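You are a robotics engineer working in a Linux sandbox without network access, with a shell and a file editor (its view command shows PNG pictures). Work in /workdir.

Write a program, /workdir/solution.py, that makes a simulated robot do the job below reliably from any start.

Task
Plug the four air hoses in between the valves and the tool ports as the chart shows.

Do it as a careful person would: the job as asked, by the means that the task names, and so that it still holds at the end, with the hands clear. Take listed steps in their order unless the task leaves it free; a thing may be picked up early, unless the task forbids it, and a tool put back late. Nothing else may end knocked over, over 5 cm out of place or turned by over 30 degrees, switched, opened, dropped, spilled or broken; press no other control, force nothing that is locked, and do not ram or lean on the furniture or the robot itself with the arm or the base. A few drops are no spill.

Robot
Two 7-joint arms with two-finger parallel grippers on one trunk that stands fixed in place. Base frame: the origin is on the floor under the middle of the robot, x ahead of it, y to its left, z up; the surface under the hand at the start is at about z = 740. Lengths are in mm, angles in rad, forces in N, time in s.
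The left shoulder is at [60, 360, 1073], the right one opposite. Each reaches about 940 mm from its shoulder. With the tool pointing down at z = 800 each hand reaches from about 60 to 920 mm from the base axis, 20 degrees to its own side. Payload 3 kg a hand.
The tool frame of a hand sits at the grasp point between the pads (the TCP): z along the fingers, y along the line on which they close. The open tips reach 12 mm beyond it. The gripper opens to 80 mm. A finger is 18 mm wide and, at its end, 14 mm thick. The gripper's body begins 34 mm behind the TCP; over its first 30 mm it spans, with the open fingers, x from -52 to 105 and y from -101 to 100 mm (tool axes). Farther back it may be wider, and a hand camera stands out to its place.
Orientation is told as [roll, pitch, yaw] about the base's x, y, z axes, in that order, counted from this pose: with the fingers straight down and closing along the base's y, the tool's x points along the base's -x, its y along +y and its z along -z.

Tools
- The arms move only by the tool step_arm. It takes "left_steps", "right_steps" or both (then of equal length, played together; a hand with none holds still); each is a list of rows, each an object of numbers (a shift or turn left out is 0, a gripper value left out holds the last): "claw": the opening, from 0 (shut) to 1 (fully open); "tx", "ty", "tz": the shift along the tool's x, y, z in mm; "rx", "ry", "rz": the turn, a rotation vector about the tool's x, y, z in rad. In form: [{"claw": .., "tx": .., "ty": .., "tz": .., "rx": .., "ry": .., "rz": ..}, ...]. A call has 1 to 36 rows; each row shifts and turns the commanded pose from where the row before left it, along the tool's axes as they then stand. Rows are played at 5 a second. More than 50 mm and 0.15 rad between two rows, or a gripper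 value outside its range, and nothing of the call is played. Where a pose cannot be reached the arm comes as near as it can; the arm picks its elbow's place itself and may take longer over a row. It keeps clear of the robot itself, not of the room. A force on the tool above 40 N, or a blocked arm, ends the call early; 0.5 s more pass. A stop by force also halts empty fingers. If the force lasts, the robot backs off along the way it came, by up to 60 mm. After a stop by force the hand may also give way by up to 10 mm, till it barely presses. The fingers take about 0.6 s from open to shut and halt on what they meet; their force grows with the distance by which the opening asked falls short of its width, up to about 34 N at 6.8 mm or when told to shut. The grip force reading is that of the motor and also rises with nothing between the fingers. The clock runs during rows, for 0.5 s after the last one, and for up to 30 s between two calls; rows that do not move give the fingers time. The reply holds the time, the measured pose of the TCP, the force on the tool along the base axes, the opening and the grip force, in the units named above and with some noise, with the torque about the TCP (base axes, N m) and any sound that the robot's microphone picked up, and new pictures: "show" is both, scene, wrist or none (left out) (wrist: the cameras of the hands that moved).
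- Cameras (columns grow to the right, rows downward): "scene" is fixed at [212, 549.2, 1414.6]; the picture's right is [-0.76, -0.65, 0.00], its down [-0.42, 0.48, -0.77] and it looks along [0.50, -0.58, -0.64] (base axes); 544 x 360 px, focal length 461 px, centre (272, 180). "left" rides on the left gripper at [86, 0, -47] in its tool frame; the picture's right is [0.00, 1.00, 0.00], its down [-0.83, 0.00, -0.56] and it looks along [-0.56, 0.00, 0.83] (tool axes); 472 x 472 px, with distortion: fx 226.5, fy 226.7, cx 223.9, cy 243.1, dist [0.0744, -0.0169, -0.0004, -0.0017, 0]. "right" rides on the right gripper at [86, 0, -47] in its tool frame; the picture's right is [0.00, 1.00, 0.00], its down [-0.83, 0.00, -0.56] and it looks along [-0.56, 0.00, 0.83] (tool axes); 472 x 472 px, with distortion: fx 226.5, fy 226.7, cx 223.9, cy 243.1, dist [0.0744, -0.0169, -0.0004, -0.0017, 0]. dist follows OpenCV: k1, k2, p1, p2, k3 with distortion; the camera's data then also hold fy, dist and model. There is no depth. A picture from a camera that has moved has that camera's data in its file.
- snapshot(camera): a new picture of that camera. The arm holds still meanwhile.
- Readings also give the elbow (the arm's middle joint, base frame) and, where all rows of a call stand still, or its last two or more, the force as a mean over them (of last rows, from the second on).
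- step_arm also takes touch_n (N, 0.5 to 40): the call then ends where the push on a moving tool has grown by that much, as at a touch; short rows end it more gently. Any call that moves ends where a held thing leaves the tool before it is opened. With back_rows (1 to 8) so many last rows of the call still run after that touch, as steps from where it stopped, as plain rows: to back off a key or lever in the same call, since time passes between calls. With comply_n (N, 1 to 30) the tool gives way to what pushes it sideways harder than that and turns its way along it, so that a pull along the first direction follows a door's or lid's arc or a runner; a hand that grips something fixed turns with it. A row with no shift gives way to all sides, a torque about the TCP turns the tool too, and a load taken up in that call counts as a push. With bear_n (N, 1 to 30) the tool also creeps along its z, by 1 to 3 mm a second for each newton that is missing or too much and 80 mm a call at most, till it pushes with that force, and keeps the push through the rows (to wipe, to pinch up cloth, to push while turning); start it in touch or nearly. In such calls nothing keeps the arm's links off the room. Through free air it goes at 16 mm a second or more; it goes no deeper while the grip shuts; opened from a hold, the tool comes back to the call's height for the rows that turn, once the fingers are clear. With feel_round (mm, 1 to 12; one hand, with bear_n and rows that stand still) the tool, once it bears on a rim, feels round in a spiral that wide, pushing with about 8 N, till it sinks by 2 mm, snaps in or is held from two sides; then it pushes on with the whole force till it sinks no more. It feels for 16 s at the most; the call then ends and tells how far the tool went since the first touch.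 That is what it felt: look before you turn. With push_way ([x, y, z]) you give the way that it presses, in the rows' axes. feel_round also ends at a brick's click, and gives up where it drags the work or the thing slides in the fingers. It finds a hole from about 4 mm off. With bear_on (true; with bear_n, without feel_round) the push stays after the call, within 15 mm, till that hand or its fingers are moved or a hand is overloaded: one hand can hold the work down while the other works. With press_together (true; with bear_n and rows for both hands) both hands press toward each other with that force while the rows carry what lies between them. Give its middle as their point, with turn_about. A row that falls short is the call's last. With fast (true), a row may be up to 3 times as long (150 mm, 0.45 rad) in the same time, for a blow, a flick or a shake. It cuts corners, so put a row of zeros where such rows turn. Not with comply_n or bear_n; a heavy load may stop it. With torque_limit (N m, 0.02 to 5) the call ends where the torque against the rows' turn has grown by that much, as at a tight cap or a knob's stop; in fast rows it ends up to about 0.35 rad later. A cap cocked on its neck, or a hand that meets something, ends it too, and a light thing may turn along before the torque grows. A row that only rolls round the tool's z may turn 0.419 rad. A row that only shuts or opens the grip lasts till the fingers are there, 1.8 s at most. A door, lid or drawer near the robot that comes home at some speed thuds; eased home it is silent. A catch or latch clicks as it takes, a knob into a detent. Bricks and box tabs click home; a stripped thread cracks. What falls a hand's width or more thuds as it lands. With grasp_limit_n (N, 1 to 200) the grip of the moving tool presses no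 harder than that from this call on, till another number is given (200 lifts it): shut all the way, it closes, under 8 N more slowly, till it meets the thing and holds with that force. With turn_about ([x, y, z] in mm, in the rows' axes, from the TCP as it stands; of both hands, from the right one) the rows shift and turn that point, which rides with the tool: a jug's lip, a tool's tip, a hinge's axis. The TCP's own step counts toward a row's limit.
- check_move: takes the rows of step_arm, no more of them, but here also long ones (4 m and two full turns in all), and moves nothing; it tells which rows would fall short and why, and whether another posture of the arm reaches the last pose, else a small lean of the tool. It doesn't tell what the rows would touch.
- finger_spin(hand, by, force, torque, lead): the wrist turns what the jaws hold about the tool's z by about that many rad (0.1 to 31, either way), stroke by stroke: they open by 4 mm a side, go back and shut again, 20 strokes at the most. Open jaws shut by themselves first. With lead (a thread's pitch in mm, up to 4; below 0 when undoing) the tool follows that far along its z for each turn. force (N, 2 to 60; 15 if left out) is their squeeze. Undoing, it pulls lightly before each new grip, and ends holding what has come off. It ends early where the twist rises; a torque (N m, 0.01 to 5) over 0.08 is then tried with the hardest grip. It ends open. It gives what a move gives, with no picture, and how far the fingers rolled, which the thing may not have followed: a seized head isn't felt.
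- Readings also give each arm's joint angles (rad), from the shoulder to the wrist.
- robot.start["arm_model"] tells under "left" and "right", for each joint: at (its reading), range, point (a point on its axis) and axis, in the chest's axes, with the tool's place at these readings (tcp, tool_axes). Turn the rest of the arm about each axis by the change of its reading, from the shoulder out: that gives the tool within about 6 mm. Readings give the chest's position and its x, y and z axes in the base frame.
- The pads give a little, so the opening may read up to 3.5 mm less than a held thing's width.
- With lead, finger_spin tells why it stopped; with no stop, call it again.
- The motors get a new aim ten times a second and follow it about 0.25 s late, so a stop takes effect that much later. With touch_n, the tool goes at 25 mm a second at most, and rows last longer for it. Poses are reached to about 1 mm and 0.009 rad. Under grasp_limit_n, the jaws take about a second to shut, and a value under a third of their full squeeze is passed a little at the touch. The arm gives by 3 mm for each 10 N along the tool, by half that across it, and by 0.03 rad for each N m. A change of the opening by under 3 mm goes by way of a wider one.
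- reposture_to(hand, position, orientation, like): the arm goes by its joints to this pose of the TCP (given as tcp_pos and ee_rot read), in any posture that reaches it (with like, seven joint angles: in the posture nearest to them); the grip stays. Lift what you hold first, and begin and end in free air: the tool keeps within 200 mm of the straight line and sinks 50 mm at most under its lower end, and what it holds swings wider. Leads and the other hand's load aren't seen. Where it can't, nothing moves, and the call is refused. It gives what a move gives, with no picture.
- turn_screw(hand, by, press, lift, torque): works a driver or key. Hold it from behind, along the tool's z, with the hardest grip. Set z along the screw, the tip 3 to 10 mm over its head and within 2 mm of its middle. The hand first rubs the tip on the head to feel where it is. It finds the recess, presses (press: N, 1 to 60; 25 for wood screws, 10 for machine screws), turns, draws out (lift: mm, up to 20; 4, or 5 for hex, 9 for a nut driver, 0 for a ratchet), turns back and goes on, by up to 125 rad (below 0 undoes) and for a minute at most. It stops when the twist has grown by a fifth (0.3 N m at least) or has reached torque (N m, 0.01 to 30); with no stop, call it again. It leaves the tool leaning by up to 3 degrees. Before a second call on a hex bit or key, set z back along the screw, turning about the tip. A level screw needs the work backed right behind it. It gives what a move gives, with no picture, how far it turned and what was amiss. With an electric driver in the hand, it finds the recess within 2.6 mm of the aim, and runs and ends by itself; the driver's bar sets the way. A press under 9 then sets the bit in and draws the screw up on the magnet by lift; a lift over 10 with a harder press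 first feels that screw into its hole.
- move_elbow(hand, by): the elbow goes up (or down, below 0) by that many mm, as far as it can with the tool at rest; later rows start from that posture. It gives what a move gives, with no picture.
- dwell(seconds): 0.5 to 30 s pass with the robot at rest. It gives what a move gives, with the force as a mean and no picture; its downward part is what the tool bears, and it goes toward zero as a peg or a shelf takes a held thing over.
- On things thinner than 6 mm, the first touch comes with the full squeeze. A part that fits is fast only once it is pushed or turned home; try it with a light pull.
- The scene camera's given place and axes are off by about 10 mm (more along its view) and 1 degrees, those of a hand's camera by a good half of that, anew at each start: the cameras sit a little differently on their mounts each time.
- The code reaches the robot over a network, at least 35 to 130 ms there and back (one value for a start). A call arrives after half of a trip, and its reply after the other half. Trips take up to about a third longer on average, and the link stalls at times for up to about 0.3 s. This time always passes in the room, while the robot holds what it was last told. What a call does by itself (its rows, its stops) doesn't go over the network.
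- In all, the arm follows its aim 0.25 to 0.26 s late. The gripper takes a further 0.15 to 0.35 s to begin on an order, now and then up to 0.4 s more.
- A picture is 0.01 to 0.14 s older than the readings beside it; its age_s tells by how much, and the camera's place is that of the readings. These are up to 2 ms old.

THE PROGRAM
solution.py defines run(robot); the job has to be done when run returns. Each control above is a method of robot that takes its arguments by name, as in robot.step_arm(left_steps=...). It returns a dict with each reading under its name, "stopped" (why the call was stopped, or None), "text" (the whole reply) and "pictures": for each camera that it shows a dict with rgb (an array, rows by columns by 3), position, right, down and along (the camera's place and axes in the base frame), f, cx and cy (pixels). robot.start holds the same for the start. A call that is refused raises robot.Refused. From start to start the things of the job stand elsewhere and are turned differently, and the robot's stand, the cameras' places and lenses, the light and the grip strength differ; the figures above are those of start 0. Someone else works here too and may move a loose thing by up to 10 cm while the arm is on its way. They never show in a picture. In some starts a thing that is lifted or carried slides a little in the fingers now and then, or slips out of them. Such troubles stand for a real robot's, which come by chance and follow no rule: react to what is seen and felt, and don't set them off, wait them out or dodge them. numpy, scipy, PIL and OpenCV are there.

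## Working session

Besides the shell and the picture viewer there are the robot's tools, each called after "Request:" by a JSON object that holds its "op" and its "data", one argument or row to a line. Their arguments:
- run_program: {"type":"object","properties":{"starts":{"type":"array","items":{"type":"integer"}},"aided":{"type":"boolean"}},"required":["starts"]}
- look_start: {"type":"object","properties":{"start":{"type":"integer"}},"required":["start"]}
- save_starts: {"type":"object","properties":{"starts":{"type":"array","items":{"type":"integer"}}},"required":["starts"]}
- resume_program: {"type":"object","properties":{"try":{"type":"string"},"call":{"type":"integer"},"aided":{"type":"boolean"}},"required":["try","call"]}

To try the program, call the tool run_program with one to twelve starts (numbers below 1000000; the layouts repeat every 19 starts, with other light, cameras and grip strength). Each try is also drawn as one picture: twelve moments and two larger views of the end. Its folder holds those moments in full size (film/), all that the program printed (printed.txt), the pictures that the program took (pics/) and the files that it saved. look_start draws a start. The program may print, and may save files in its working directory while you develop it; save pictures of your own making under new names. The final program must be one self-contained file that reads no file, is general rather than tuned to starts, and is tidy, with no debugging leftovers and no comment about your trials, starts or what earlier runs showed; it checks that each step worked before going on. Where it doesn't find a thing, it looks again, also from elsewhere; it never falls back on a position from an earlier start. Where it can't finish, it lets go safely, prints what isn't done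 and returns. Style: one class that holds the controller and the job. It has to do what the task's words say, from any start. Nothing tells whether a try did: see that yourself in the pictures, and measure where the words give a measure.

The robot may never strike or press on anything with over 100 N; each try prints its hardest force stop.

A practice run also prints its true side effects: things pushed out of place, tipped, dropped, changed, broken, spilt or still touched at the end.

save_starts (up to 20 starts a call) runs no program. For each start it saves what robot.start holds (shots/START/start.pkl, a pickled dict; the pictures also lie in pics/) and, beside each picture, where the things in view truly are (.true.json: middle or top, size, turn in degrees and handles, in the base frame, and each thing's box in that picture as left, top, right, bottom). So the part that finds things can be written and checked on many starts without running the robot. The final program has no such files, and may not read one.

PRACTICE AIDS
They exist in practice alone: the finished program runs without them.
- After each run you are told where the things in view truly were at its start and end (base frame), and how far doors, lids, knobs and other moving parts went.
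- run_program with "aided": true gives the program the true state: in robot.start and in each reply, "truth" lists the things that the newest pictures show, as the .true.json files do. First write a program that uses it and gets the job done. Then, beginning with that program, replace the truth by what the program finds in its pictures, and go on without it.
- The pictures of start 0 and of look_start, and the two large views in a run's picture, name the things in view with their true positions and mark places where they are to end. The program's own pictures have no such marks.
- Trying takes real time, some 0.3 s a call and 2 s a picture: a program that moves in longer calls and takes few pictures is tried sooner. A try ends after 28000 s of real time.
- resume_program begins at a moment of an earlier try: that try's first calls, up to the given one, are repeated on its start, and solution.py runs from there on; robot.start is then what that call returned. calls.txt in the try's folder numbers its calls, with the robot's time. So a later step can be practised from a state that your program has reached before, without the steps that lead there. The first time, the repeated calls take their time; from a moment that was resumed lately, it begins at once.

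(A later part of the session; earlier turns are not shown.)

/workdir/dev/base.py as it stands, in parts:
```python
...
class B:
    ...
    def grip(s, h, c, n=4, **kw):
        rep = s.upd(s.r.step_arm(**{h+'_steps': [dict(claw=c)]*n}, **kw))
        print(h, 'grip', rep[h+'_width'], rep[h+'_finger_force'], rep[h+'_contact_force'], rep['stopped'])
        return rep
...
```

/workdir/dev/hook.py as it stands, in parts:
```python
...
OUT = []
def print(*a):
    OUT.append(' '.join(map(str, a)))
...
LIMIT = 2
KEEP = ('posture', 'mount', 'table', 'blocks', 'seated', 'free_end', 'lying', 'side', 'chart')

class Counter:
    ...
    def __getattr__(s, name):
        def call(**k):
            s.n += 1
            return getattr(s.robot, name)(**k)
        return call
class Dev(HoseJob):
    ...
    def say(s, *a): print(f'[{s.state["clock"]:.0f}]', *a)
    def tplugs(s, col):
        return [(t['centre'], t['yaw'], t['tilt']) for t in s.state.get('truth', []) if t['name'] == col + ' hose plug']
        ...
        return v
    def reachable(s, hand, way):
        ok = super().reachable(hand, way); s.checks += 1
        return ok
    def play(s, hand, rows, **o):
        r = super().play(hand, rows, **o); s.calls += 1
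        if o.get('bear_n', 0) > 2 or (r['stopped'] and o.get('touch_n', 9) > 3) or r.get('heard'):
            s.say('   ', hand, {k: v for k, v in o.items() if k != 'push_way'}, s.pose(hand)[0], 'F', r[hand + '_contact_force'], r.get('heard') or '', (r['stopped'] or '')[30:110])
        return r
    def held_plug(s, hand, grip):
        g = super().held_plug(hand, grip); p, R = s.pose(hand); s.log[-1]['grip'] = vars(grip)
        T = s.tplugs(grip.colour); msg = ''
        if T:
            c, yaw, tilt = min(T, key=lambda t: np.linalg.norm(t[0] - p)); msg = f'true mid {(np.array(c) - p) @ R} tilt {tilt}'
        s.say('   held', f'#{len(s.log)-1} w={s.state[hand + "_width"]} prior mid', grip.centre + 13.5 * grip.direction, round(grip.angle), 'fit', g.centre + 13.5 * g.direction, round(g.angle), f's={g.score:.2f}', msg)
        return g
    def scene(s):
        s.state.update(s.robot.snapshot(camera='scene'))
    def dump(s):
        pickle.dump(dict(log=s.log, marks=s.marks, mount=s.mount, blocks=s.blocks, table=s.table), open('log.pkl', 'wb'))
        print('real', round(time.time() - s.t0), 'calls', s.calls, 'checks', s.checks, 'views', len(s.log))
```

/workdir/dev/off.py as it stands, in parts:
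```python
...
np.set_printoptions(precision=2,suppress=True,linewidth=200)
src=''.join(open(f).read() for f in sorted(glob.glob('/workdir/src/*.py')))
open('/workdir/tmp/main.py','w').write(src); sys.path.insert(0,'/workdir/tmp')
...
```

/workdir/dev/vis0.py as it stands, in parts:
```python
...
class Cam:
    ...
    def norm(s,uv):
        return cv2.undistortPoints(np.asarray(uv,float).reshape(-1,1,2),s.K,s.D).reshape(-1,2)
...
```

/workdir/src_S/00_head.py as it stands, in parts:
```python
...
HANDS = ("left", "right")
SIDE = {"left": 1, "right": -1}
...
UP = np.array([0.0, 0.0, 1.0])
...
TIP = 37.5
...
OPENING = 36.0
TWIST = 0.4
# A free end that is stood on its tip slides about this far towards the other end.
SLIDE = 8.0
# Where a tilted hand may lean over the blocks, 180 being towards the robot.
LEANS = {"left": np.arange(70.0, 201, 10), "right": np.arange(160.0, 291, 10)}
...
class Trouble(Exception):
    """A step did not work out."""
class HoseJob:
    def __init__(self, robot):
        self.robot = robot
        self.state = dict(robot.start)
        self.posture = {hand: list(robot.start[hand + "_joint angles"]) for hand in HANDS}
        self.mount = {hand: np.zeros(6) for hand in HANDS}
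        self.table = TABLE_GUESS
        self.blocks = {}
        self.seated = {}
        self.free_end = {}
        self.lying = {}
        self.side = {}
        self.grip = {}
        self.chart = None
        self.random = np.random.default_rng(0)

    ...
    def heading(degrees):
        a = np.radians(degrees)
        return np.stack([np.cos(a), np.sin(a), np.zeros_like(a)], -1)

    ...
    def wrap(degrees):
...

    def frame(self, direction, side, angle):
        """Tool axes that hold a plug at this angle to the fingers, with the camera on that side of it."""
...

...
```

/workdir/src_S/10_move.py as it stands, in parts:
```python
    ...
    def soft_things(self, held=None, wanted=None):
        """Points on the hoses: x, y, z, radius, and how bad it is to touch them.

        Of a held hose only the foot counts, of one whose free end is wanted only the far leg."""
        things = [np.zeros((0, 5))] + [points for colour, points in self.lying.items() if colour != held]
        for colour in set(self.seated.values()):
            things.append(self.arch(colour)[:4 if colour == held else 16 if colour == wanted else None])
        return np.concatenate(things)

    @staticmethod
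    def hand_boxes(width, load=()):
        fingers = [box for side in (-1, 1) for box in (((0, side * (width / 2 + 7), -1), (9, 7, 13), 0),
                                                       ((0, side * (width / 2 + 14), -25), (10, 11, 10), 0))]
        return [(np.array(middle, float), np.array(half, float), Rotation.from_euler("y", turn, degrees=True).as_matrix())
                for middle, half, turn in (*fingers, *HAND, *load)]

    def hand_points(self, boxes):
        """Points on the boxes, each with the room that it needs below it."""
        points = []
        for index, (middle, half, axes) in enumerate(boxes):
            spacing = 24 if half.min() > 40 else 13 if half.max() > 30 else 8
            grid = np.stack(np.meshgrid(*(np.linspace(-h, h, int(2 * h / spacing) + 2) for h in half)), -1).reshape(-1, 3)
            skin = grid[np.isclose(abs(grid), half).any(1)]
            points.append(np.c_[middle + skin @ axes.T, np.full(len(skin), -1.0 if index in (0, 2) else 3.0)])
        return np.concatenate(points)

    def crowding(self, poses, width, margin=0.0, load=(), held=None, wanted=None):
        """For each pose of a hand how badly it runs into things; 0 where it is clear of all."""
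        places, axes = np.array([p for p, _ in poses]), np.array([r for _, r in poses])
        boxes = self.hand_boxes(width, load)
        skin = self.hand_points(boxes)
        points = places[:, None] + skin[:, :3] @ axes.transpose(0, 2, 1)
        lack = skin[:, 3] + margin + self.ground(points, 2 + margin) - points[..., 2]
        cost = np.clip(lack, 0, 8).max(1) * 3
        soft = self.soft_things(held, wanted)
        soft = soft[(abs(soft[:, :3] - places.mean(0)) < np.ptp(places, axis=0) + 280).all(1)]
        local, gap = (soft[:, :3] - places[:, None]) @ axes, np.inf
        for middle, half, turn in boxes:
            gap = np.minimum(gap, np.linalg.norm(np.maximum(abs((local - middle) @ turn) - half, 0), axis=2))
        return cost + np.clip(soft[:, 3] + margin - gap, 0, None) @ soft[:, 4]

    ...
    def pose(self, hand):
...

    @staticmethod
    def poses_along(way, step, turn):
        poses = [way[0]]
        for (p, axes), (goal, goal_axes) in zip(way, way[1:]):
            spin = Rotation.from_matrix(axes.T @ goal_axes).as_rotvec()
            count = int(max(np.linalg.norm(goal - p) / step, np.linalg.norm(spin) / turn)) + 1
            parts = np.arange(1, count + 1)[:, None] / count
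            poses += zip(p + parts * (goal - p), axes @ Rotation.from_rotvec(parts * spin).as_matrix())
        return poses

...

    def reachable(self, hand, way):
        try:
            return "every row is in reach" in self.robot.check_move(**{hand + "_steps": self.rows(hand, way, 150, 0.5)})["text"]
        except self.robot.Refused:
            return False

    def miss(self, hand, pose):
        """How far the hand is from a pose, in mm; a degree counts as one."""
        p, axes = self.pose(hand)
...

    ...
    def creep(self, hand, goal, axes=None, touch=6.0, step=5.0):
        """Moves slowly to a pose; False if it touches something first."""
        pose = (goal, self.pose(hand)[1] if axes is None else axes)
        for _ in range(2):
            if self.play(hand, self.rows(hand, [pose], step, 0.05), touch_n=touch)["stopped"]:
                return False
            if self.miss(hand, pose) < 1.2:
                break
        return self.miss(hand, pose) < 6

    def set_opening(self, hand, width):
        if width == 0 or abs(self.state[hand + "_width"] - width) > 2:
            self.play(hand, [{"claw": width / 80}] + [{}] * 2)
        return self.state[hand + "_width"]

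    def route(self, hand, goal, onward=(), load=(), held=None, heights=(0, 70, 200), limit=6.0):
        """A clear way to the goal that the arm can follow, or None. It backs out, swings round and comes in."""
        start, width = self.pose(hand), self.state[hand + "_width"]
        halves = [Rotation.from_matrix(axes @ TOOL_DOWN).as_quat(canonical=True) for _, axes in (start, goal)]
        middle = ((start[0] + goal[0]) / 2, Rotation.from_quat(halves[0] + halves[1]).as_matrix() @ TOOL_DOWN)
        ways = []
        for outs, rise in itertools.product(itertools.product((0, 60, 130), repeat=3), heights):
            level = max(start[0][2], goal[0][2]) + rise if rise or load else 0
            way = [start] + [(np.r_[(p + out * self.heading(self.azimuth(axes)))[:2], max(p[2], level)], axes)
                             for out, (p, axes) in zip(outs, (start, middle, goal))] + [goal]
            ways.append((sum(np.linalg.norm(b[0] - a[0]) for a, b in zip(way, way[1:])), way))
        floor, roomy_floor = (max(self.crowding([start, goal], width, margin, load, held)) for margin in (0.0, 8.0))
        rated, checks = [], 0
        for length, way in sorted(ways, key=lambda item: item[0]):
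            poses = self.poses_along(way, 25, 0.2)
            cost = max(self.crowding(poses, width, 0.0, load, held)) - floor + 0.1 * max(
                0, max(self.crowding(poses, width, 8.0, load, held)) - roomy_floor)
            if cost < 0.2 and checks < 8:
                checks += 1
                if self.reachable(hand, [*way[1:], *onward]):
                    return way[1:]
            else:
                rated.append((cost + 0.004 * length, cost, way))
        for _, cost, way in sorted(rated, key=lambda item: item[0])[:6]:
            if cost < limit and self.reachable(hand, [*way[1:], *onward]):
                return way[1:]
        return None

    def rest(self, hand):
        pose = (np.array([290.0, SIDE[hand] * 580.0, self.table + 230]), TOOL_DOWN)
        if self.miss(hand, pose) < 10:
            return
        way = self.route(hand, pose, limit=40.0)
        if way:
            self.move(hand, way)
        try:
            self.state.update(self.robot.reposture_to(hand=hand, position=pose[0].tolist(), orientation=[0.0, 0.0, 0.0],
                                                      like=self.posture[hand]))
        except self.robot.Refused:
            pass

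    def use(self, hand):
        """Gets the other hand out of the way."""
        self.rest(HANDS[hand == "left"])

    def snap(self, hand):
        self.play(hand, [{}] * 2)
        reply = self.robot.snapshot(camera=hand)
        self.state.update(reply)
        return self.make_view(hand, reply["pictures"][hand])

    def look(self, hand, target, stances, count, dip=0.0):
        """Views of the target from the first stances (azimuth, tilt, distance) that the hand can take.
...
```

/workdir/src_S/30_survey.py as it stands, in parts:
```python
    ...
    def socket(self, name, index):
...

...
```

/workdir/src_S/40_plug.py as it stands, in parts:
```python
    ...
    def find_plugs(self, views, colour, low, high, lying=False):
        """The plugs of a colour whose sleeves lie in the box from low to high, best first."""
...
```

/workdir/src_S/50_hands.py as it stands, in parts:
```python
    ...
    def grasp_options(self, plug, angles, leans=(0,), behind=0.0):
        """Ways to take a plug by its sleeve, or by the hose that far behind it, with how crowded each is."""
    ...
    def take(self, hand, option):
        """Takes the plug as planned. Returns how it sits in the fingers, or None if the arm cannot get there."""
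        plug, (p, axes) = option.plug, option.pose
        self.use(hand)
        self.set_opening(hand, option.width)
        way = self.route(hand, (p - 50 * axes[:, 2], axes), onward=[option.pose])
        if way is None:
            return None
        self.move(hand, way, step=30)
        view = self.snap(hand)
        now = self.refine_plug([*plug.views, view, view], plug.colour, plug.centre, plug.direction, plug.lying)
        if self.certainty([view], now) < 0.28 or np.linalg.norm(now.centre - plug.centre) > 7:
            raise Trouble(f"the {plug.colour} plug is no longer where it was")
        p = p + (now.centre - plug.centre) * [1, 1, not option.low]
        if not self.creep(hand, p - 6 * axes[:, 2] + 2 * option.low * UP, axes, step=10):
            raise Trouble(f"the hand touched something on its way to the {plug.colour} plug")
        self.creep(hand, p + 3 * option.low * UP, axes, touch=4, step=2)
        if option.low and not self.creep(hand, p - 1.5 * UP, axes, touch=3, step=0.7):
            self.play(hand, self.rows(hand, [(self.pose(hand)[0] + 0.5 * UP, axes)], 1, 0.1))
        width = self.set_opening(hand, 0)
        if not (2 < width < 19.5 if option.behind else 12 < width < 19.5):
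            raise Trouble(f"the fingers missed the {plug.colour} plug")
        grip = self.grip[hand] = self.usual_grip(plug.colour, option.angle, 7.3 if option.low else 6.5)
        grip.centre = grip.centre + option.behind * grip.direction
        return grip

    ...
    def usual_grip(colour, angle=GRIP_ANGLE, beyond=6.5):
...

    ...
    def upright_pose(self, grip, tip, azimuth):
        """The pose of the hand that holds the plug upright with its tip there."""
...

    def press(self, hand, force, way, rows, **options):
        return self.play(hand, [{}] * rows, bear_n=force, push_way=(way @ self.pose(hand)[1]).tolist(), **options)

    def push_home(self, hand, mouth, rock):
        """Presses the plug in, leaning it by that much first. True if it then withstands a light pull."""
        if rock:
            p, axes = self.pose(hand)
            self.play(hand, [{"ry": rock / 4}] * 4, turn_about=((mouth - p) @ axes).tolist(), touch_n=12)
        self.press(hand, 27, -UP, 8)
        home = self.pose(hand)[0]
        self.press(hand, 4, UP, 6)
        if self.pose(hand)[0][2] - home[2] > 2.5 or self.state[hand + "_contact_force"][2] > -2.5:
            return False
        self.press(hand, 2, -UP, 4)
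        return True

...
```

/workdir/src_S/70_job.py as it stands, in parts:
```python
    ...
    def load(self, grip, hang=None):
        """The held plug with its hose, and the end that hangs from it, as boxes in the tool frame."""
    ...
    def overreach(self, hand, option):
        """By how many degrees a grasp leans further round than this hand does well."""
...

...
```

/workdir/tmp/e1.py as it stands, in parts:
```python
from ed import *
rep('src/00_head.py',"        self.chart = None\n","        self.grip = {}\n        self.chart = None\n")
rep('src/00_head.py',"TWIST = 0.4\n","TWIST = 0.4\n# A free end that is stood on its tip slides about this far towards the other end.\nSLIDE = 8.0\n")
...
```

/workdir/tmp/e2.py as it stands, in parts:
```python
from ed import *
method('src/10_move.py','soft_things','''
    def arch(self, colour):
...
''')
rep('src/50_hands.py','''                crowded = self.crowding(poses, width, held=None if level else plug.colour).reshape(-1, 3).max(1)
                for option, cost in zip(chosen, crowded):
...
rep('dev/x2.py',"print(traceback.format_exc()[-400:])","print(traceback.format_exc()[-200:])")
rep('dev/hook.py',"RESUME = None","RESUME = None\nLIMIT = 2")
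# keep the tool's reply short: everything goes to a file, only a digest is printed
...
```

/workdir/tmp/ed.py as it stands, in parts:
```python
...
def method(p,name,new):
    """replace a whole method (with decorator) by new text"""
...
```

```bash
cd /workdir && cat > tmp/e3.py <<'EOF'
from ed import *
rep('src/00_head.py',"TWIST = 0.4\n# A free end that is stood on its tip slides about this far towards the other end.\nSLIDE = 8.0\n","ARCH_TOP = 275.0\n")
rep('src/00_head.py',"        self.grip = {}\n","        self.grip = {}\n        self.partner = np.zeros((0, 5))\n")
rep('src/10_move.py',"things = [np.zeros((0, 5))] + [","things = [self.partner] + [")
method('src/10_move.py','use','''
    def use(self, hand):
        """Gets the other hand out of the way, or minds it if it holds something."""
        other, self.partner = self.other(hand), np.zeros((0, 5))
        if other in self.grip:
            self.partner = self.hand_as_thing(self.pose(other), self.state[other + "_width"])
        else:
            self.rest(other)
''')
rep('src/00_head.py','''    @staticmethod
    def unit(v):''','''    @staticmethod
    def other(hand):
        return HANDS[hand == "left"]

    @staticmethod
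    def unit(v):''')
rep('src/10_move.py','''    def crowding(self''','''    def hand_as_thing(self, pose, width):
        skin = self.hand_points(self.hand_boxes(width))[::2, :3]
        return np.c_[pose[0] + skin @ pose[1].T, np.tile([12.0, 0.1], (len(skin), 1))]

    def crowding(self''')
method('src/10_move.py','poses_along','''
    @staticmethod
    def in_step(ways, step, turn):
        """Each hand's way cut into equally many small steps."""
        poses = {hand: [way[0]] for hand, way in ways.items()}
        for legs in zip(*(zip(way, way[1:]) for way in ways.values())):
            shifts = [goal[0] - start[0] for start, goal in legs]
            spins = [Rotation.from_matrix(start[1].T @ goal[1]).as_rotvec() for start, goal in legs]
            count = int(max(np.linalg.norm(shifts, axis=1).max() / step, np.linalg.norm(spins, axis=1).max() / turn)) + 1
            parts = np.arange(1, count + 1)[:, None] / count
            for hand, ((p, axes), _), shift, spin in zip(ways, legs, shifts, spins):
                poses[hand] += zip(p + parts * shift, axes @ Rotation.from_rotvec(parts * spin).as_matrix())
        return poses

    def poses_along(self, way, step, turn):
        return self.in_step({None: way}, step, turn)[None]
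''')
method('src/10_move.py','rows','''
    def rows(self, ways, step, turn):
        """For each hand the rows that take it along its way."""
        poses = self.in_step({hand: [self.pose(hand), *way] for hand, way in ways.items()}, step, turn)
        return {hand: [dict(zip(("tx", "ty", "tz", "rx", "ry", "rz"),
                                map(float, [*(goal - p) @ axes, *Rotation.from_matrix(axes.T @ goal_axes).as_rotvec()])))
                       for (p, axes), (goal, goal_axes) in zip(way, way[1:])] for hand, way in poses.items()}
''')
method('src/10_move.py','play','''
    def play(self, rows, **options):
        """Plays the rows of one hand or both, and notices when a plug gets out of the fingers."""
        for first in range(0, max(map(len, rows.values())), 36):
            reply = self.robot.step_arm(**{hand + "_steps": some[first:first + 36] for hand, some in rows.items()}, **options)
            self.state.update(reply)
            for hand in [hand for hand in self.grip if self.state[hand + "_width"] < self.grip[hand].least_width]:
                raise Trouble(f"the {self.grip.pop(hand).colour} plug slipped out of the {hand} hand")
            if reply["stopped"]:
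                break
        return reply
''')
method('src/10_move.py','reachable','''
    def reachable(self, ways):
        for step, turn in ((40, 0.14), (70, 0.25), (150, 0.5)):
            rows = self.rows(ways, step, turn)
            if max(map(len, rows.values())) <= 36:
                break
        try:
            return "every row is in reach" in self.robot.check_move(**{hand + "_steps": some for hand, some in rows.items()})["text"]
        except self.robot.Refused:
            return False
''')
method('src/10_move.py','move','''
    def move(self, ways, step=40.0, turn=0.13, **options):
        reply = self.play(self.rows(ways, step, turn), **options)
        for hand, way in ways.items():
            if reply["stopped"] or self.miss(hand, way[-1]) > 15:
                raise Trouble(f"the {hand} hand did not get to its goal ({reply['stopped'] or 'out of reach'})")
''')
import re,glob
for p in sorted(glob.glob('/workdir/src/*.py')):
    s=open(p).read()
    s=s.replace('self.play(hand, self.rows(hand, [pose], step, 0.05), touch_n=touch)','self.play(self.rows({hand: [pose]}, step, 0.05), touch_n=touch)')
    s=s.replace('self.play(hand, [{"claw": width / 80}] + [{}] * 2)','self.play({hand: [{"claw": width / 80}] + [{}] * 2})')
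    s=s.replace('self.reachable(hand, [*way[1:], *onward])','self.reachable({hand: [*way[1:], *onward]})')
    s=s.replace('self.move(hand, way)','self.move({hand: way})').replace('self.move(hand, way, step=30)','self.move({hand: way}, step=30)')
    s=s.replace('self.play(hand, [{}] * 2)','self.play({hand: [{}] * 2})')
    s=s.replace('self.play(hand, self.rows(hand, [(self.pose(hand)[0] + 0.5 * UP, axes)], 1, 0.1))','self.move({hand: [(self.pose(hand)[0] + 0.5 * UP, axes)]})')
    s=s.replace('self.play(hand, [{}] * rows, bear_n','self.play({hand: [{}] * rows}, bear_n').replace('self.play(hand, [{"ry": rock / 4}] * 4, turn','self.play({hand: [{"ry": rock / 4}] * 4}, turn')
    open(p,'w').write(s)
rep('src/50_hands.py',"        grip.centre = grip.centre + option.behind * grip.direction\n","        grip.centre, grip.least_width = grip.centre + option.behind * grip.direction, 2.0 if option.behind else 10.0\n")
rep('src/50_hands.py','''    def press(self''','''    def held(self, hand):
        """The plug in a hand, in the base frame."""
        grip, (p, axes) = self.grip[hand], self.pose(hand)
        centre, direction = p + axes @ grip.centre, axes @ grip.direction
        return Record(colour=grip.colour, centre=centre, direction=direction, tip=centre + TIP * direction)

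    def press(self''')
open('/workdir/src/60_plan.py','w').write('''    # ------------------------------------------------------------------ from hand to hand

    def hanging_end(self, holder):
        """Finds the plug that hangs from the hose in this hand, or None."""
        taker, held = self.other(holder), self.held(holder)
        views, facing = [self.snap(holder)], 180 + SIDE[holder] * 75
        for drop, turns in ((70, (0, -25, 25)), (170, (-30, 30, 0))):
            target = held.centre + 45 * self.heading(facing) - drop * UP
            views += self.look(taker, target, [(facing + SIDE[holder] * turn, tilt, distance)
                                               for distance in (240, 300) for turn in turns for tilt in (22, 35)], 1, dip=8)
            for some in (views, views[1:]):
                for plug in self.find_plugs(some, held.colour, held.centre - [150, 150, 320], held.centre + [150, 150, 0]):
                    if len(some) > 1 and plug.score > 0.45 and np.linalg.norm(plug.centre - held.centre) > 18:
                        return plug
        return None

    def carrying(self, goals, level):
        """The ways on which both hands take a hose up to that level, across, and down to their goals (tip, azimuth)."""
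        tips = np.array([[self.held(hand).tip for hand in HANDS], [goals[hand][0] for hand in HANDS]])
        middles, spans = tips.mean(1), tips[:, 1] - tips[:, 0]
        bearings = self.bearing(spans[0]) + np.array([0, self.wrap(self.bearing(spans[1]) - self.bearing(spans[0]))])
        widths = [130.0, max(130.0, np.linalg.norm(spans[1, :2]))]
        ways = {}
        for sign, hand in zip((-1, 1), HANDS):
            stops = np.c_[middles[:, :2], bearings, widths, [self.azimuth(self.pose(hand)[1]), goals[hand][1]]]
            ways[hand] = []
            for part, height in ((0, tips[0, :, 2].max()), (0, level), (0.33, level), (0.67, level), (1, level)):
                x, y, bearing, width, azimuth = stops[0] + part * (stops[1] - stops[0])
                ways[hand].append(self.upright_pose(self.grip[hand], [x, y, height] + sign * width / 2 * self.heading(bearing), azimuth))
            ways[hand].append(self.upright_pose(self.grip[hand], *goals[hand]))
        return ways

''')
rep('dev/hook.py','''    def reachable(s, hand, way):
        ok = super().reachable(hand, way); s.checks += 1''','''    def reachable(s, ways):
        ok = super().reachable(ways); s.checks += 1
        if not ok: s.say('      unreachable', s.robot.last['text'][:200].replace('\\n', ' '))''')
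rep('dev/hook.py','''    def play(s, hand, rows, **o):
        r = super().play(hand, rows, **o); s.calls += 1''','''    def play(s, rows, **o):
        r = super().play(rows, **o); s.calls += 1; hand = list(rows)[0]''')
rep('dev/hook.py','''            return getattr(s.robot, name)(**k)''','''            s.last = {'text': 'refused'}; s.last = getattr(s.robot, name)(**k)
            return s.last''')
rep('dev/hook.py',"'side', 'chart')","'side', 'chart', 'grip')")
EOF
cd tmp && python e3.py && cd .. && python - <<'EOF'
import pickle
print(pickle.load(open('/workdir/runs/019_start9/log.pkl','rb'))['marks'].keys())
EOF
cat > dev/x3.py <<'EOF'

def run(robot):
    s = Dev(robot); h = 'right'; g = s.grip[h] = s.usual_grip('blue'); g.least_width = 10; s.lying.pop('blue')
    def rep(tag):
        s.state.update(robot.snapshot(camera='scene')); T = s.tplugs('blue'); p, R = s.pose(h)
        if len(T) < 2: s.snap(h); T = s.tplugs('blue')
        T = sorted(T, key=lambda t: np.linalg.norm(t[0] - p))
        d = np.array(T[-1][0]) - T[0][0]
        builtins.print(tag, np.round([d @ s.heading(az + 90), d @ s.heading(az), d[2]]), T[-1][2], end=' | ')
    try:
        az = 165; tip = np.array([650., -300, 1020])
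        s.move({h: [s.upright_pose(g, tip, az)]}, step=20, turn=0.1); rep('a')
        for roll, pitch in ((10, 0), (20, 0), (10, 0), (0, 0), (0, 15), (0, 30), (0, 48), (0, 25), (0, 0), (-15, 0), (0, 0), (20, 0), (40, 0), (15, 0)):
            p, R = s.upright_pose(g, tip, az); T = (Rotation.from_rotvec(np.radians(roll) * s.heading(az)) * Rotation.from_rotvec(np.radians(pitch) * s.heading(az - 90))).as_matrix()
            s.move({h: [(tip + T @ (p - tip), T @ R)]}, step=20, turn=0.06); rep(f'r{roll} p{pitch}'); s.play({h: [{}] * 8}); rep('')
            builtins.print()
        p = s.hanging_end(h); print(p.centre + 13.5 * p.direction, p.direction, p.score, s.tplugs('blue'))
        O = [o for o in s.grasp_options(p, (48,)) if s.overreach('left', o) < 1]
        print([(round(s.azimuth(o.pose[1])), round(o.cost, 1)) for o in O if o.width > 30])
        for o in O[:6]:
            if s.take('left', o): break
        s.held_plug('left', s.grip['left']); s.scene()
        goals = {'left': (s.socket('valve', 0) + 25 * UP, 130), 'right': (s.socket('port', 1) + 25 * UP, 250)}
        W = s.carrying(goals, 1040); print(s.reachable(W)); s.move(W, step=20, turn=0.1); s.scene()
        for k in HANDS: s.held_plug(k, s.grip[k])
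    except Exception:
        print(traceback.format_exc()[-300:])
    s.dump(); builtins.print('\n'.join(OUT))
EOF
dev/rs.sh 019_start9 61 dev/x3.py
```

```text
dict_keys([61, 108, 134, 162])
```

Request:
{"op": "resume_program", "data": {
  "try": "runs/019_start9",
  "call": 91,
  "aided": true
}}

```text
start 9: the program ran to its end; ended at 236 s after 154 calls; force stops 0; side effects: ah blue b is still touched; picture: runs/021_start9/film.png
truly, at the start (base frame, mm): blue air hose middle [710.0, -335.0, 744.0]; blue hose plug middle [626.0, -237.0, 748.0], turned -110.0 degrees; blue hose plug middle [607.0, -290.0, 748.0], turned -110.0 degrees; red air hose middle [845.0, 304.0, 744.0]; red hose plug middle [721.0, 311.0, 748.0], turned -80.0 degrees; red hose plug middle [730.0, 256.0, 748.0], turned -80.0 degrees; yellow air hose middle [738.0, 153.0, 744.0]; yellow hose plug middle [632.0, 212.0, 748.0], turned -112.0 degrees; yellow hose plug middle [612.0, 160.0, 748.0], turned -112.0 degrees; black air hose middle [852.0, -259.0, 744.0]; black hose plug middle [728.0, -263.0, 748.0], turned -75.0 degrees; black hose plug middle [742.0, -317.0, 748.0], turned -75.0 degrees
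truly, at the end (base frame, mm): blue air hose middle [677.0, -266.0, 1143.0]; blue hose plug middle [673.0, -267.0, 1010.0], turned -108.0 degrees; blue hose plug middle [652.0, -294.0, 1043.0], turned -107.0 degrees; red air hose middle [845.0, 304.0, 744.0]; red hose plug middle [721.0, 311.0, 748.0], turned -80.0 degrees; red hose plug middle [730.0, 256.0, 748.0], turned -80.0 degrees; yellow air hose middle [738.0, 153.0, 744.0]; yellow hose plug middle [632.0, 212.0, 748.0], turned -112.0 degrees; yellow hose plug middle [612.0, 160.0, 748.0], turned -112.0 degrees; black air hose middle [852.0, -259.0, 744.0]; black hose plug middle [728.0, -263.0, 748.0], turned -75.0 degrees; black hose plug middle [742.0, -317.0, 748.0], turned -75.0 degrees
 9, 10, 11, 12, 13, 14, 15 (row 5: the arm would meet the other arm; short by 9.0 mm and 0.052 rad; no clear posture reaches the last pose from here)
[231]       unreachable left hand would fall short: row 7, 8, 9, 10, 11, 12, 14, 15 (row 7: the arm would meet the other arm; short by 26.0 mm and 0.105 rad; no clear posture reaches the last pose from here)
[231]       unreachable left hand would fall short: row 7, 8, 9, 10, 11, 12, 14, 15 (row 7: the arm would meet the other arm; short by 30.0 mm and 0.087 rad; no clear posture reaches the last pose from here)
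[231]       unreachable left hand would fall short: row 8, 9, 10, 11, 12, 14, 15 (row 8: the arm would meet the other arm; short by 9.0 mm and 0.035 rad; no clear posture reaches the last pose from here)
[231]       unreachable left hand would fall short: row 7, 8, 9, 10, 11, 12, 13, 14, 15, 16, 17 (row 7: the arm would meet the other arm; short by 25.0 mm and 0.122 rad; no clear posture reaches the last pose from here)
[231]       unreachable left hand would fall short: row 7, 8, 9, 10, 11, 12, 13, 14, 15 (row 7: the arm would meet the other arm; short by 31.0 mm and 0.105 rad; no clear posture reaches the last pose from here)
[231]       unreachable left hand would fall short: row 8, 9, 10, 11, 12, 13, 14, 15, 16 (row 8: the arm would meet the other arm; short by 23.0 mm and 0.122 rad; no clear posture reaches the last pose from here)
[231]       unreachable left hand would fall short: row 5, 6, 7, 8, 9, 10, 12, 13, 14, 15, 16, 17 (row 5: the arm would meet the other arm; short by 9.0 mm and 0.052 rad; no clear posture reaches the last pose from here)
[231]       unreachable left hand would fall short: row 8, 9, 10, 11, 12, 13, 15, 16 (row 8: the arm would meet the other arm; short by 30.0 mm and 0.087 rad; no clear posture reaches the last pose from here)
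[231]       unreachable left hand would fall short: row 7, 8, 9, 10, 11, 12, 13, 14, 15, 16 (row 7: the arm would meet the other arm; short by 26.0 mm and 0.105 rad; no clear posture reaches the last pose from here)
[231]       unreachable left hand would fall short: row 7, 8, 9, 10, 11, 12, 13, 14, 15, 16, 17 (row 7: the arm would meet the other arm; short by 28.0 mm and 0.105 rad; no clear posture reaches the last pose from here)
Traceback (most recent call last):
  File "solution.py", line 1332, in run
    s.held_plug('left', s.grip['left']); s.scene()
                        ~~~~~~^^^^^^^^
KeyError: 'left'

real 156 calls 38 checks 85 views 2
```

```bash
cd /workdir; ls; ls runs; head -c 6000 runs/021_start9/printed.txt
```

```text
dev
pics
runs
shots
solution.py
src
src_S
start0
tmp
002_start1
003_start0
004_start0
005_start0
006_start0
007_start0
008_start0
009_start0
010_start0
011_start0
012_start0
012_start11
012_start12
012_start13
012_start17
012_start18
012_start2
012_start3
012_start4
012_start9
013_start0
014_start0
015_start0
016_start0
017_start0
017_start4
018_start4
019_start11
019_start2
019_start4
019_start9
020_start9
021_start9
a [ 14. -15. -30.] 19 | r10 p0 [-29.  -8. -30.] 22 |  [-13. -11. -28.] 24 | 
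r20 p0 [-52. -12. -45.] 29 |  [-46. -12. -41.] 29 | 
r10 p0 [-17. -20. -28.] 23 |  [-16. -11. -28.] 24 | 
r0 p0 [ 29.  -8. -33.] 22 |  [ 19. -11. -31.] 20 | 
r0 p15 [ 12. -57. -53.] 21 |  [ 13. -53. -52.] 22 | 
r0 p30 [  4. -77. -89.] 26 |  [  4. -79. -89.] 25 | 
r0 p48 [  -3.  -97. -140.] 30 |  [  -6.  -95. -138.] 30 | 
r0 p25 [  8. -79. -79.] 23 |  [  8. -72. -78.] 24 | 
r0 p0 [ 19.  -9. -31.] 20 |  [ 17. -14. -31.] 20 | 
r-15 p0 [ 49. -13. -54.] 14 |  [ 50. -12. -53.] 14 | 
r0 p0 [ 19. -13. -31.] 20 |  [ 18. -12. -31.] 20 | 
r20 p0 [-54. -13. -44.] 27 |  [-47. -13. -42.] 28 | 
r40 p0 [ -97.  -11. -101.] 33 |  [-90. -10. -97.] 35 | 
r15 p0 [-30. -13. -32.] 26 |  [-32. -13. -33.] 26 | 
[ 673.4 -268.1 1009.8] [-0.1 -0.4 -0.9] 0.6510853992080929 [([673.0, -267.0, 1010.0], -108.0, 26), ([652.0, -294.0, 1043.0], -107.0, 15)]
[(154, np.float64(253.0)), (164, np.float64(322.5)), (174, np.float64(399.5)), (183, np.float64(449.5)), (193, np.float64(499.5))]
[197]       unreachable left hand would fall short: row 6, 7, 8, 9, 11, 12 (row 6: the arm would meet the other arm; short by 21.0 mm and 0.105 rad; no clear posture reaches the last pose from here; it does with the tool tur
[197]       unreachable left hand would fall short: row 7, 8, 9, 11, 12 (row 7: the arm would meet the other arm; short by 12.0 mm and 0.035 rad; no clear posture reaches the last pose from here; it does with the tool turned
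[197]       unreachable left hand would fall short: row 6, 7, 8, 9, 11, 12, 13 (row 6: the arm would meet the other arm; short by 3.0 mm and 0.017 rad; no clear posture reaches the last pose from here; it does with the tool 
[197]       unreachable left hand would fall short: row 6, 7, 8, 9, 10, 11, 12, 13 (row 6: the arm would meet the other arm; short by 17.0 mm and 0.105 rad; no clear posture reaches the last pose from here; it does with the 
[197]       unreachable left hand would fall short: row 6, 7, 8, 9, 11, 12, 13, 14, 15 (row 6: the arm would meet the other arm; short by 13.0 mm and 0.07 rad; no clear posture reaches the last pose from here; it does with t
[197]       unreachable left hand would fall short: row 7, 8, 9, 10, 12, 13 (row 7: the arm would meet the other arm; short by 21.0 mm and 0.105 rad; no clear posture reaches the last pose from here; it does with the tool tu
[197]       unreachable left hand would fall short: row 7, 8, 9, 10, 11, 13, 14 (row 7: the arm would meet the other arm; short by 7.0 mm and 0.017 rad; no clear posture reaches the last pose from here; it does with the tool
[197]       unreachable left hand would fall short: row 8, 9, 10, 12, 13 (row 8: the arm would meet the other arm; short by 13.0 mm and 0.035 rad; no clear posture reaches the last pose from here; it does with the tool turne
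[197]       unreachable left hand would fall short: row 7, 8, 9, 10, 11, 12, 13 (row 7: the arm would meet the other arm; short by 31.0 mm and 0.087 rad; no clear posture reaches the last pose from here; it does with the too
[197]       unreachable left hand would fall short: row 7, 8, 9, 10, 12, 13, 14 (row 7: the arm would meet the other arm; short by 3.0 mm and 0.017 rad; no clear posture reaches the last pose from here; it does with the tool
[197]       unreachable left hand would fall short: row 6, 7, 9, 10, 11, 12, 13, 14, 15 (row 6: the arm would meet the other arm; short by 23.0 mm and 0.105 rad; no clear posture reaches the last pose from here; it does with
[197]       unreachable left hand would fall short: row 7, 8, 9, 10, 11, 12, 13, 14 (row 7: the arm would meet the other arm; short by 17.0 mm and 0.105 rad; no clear posture reaches the last pose from here; it does with the
[197]       unreachable left hand would fall short: row 8, 9, 10, 11, 12, 14, 15 (row 8: the arm would meet the other arm; short by 7.0 mm and 0.017 rad; no clear posture reaches the last pose from here; it does with the too
[197]       unreachable left hand would fall short: row 7, 8, 9, 10, 11, 12, 13, 14, 15 (row 7: the arm would meet the other arm; short by 23.0 mm and 0.087 rad; no clear posture reaches the last pose from here; it does with
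[204]       unreachable left hand would fall short: row 6, 7, 8, 9, 11, 12 (row 6: the arm would meet the other arm; short by 21.0 mm and 0.105 rad; no clear posture reaches the last pose from here; it does with the tool tur
[204]       unreachable left hand would fall short: row 7, 8, 9, 11, 12 (row 7: the arm would meet the other arm; short by 12.0 mm and 0.035 rad; no clear posture reaches the last pose from here; it does with the tool turned
[204]       unreachable left hand would fall short: row 6, 7, 8, 9, 11, 12, 13 (row 6: the arm would meet the other arm; short by 3.0 mm and 0.017 rad; no clear posture reaches the last pose from here; it does with the tool 
[204]       unreachable left hand would fall short: row 6, 7, 8, 9, 10, 11, 12, 13 (row 6: the arm would meet the other arm; short by 17.0 mm and 0.105 rad; no clear posture reaches the last pose from here; it does with the 
[204]       unreachable left hand would fall short: row 6, 7, 8, 9, 11, 12, 13, 14, 15 (row 6: the arm would meet the other arm; short by 13.0 mm and 0.07 rad; no clear posture reaches the last pose from here; it does with t
[204]       unreachable left hand would fall short: row 7, 8, 9, 10, 12, 13 (row 7: the arm would meet the other arm; short by 21.0 mm and 0.105 rad; no clear posture reaches the last pose from here; it does with the tool tu
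[204]       unreachable left hand would fall short: row 7, 8, 9, 10, 11, 13, 14 (row 7: the arm would meet the other arm; short by 7.0 mm and 0.017 rad; no clear posture reaches the last pose from here; it does with the tool
[204]       unreachable left hand would fall short: row 8, 9, 10, 12, 13 (row 8: the arm would meet the other arm; short by 13.0 mm and 0.035 rad; no clear posture reaches the last pose from here; it does with the tool turne
[204]   
```

```bash
cd /workdir; wc -l src/* src_S/* dev/*
```

```text
   112 src/00_head.py
   227 src/10_move.py
    73 src/20_cam.py
   233 src/30_survey.py
   137 src/40_plug.py
   108 src/50_hands.py
    32 src/60_plan.py
   322 src/70_job.py
   109 src_S/00_head.py
   204 src_S/10_move.py
    73 src_S/20_cam.py
   233 src_S/30_survey.py
   137 src_S/40_plug.py
   102 src_S/50_hands.py
    77 src_S/60_plan.py
   322 src_S/70_job.py
    61 dev/base.py
    19 dev/e1.py
    20 dev/e2.py
    20 dev/e3.py
    29 dev/e4.py
    22 dev/e5.py
    18 dev/e6.py
    16 dev/e7.py
     9 dev/e8.py
    19 dev/e9.py
    66 dev/hook.py
    35 dev/ik.py
    11 dev/lv.py
     2 dev/mk.sh
    15 dev/mont.py
     3 dev/o.sh
    31 dev/off.py
     9 dev/rs.sh
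    62 dev/vis0.py
    68 dev/x1.py
    42 dev/x2.py
    28 dev/x3.py
  3106 total
```

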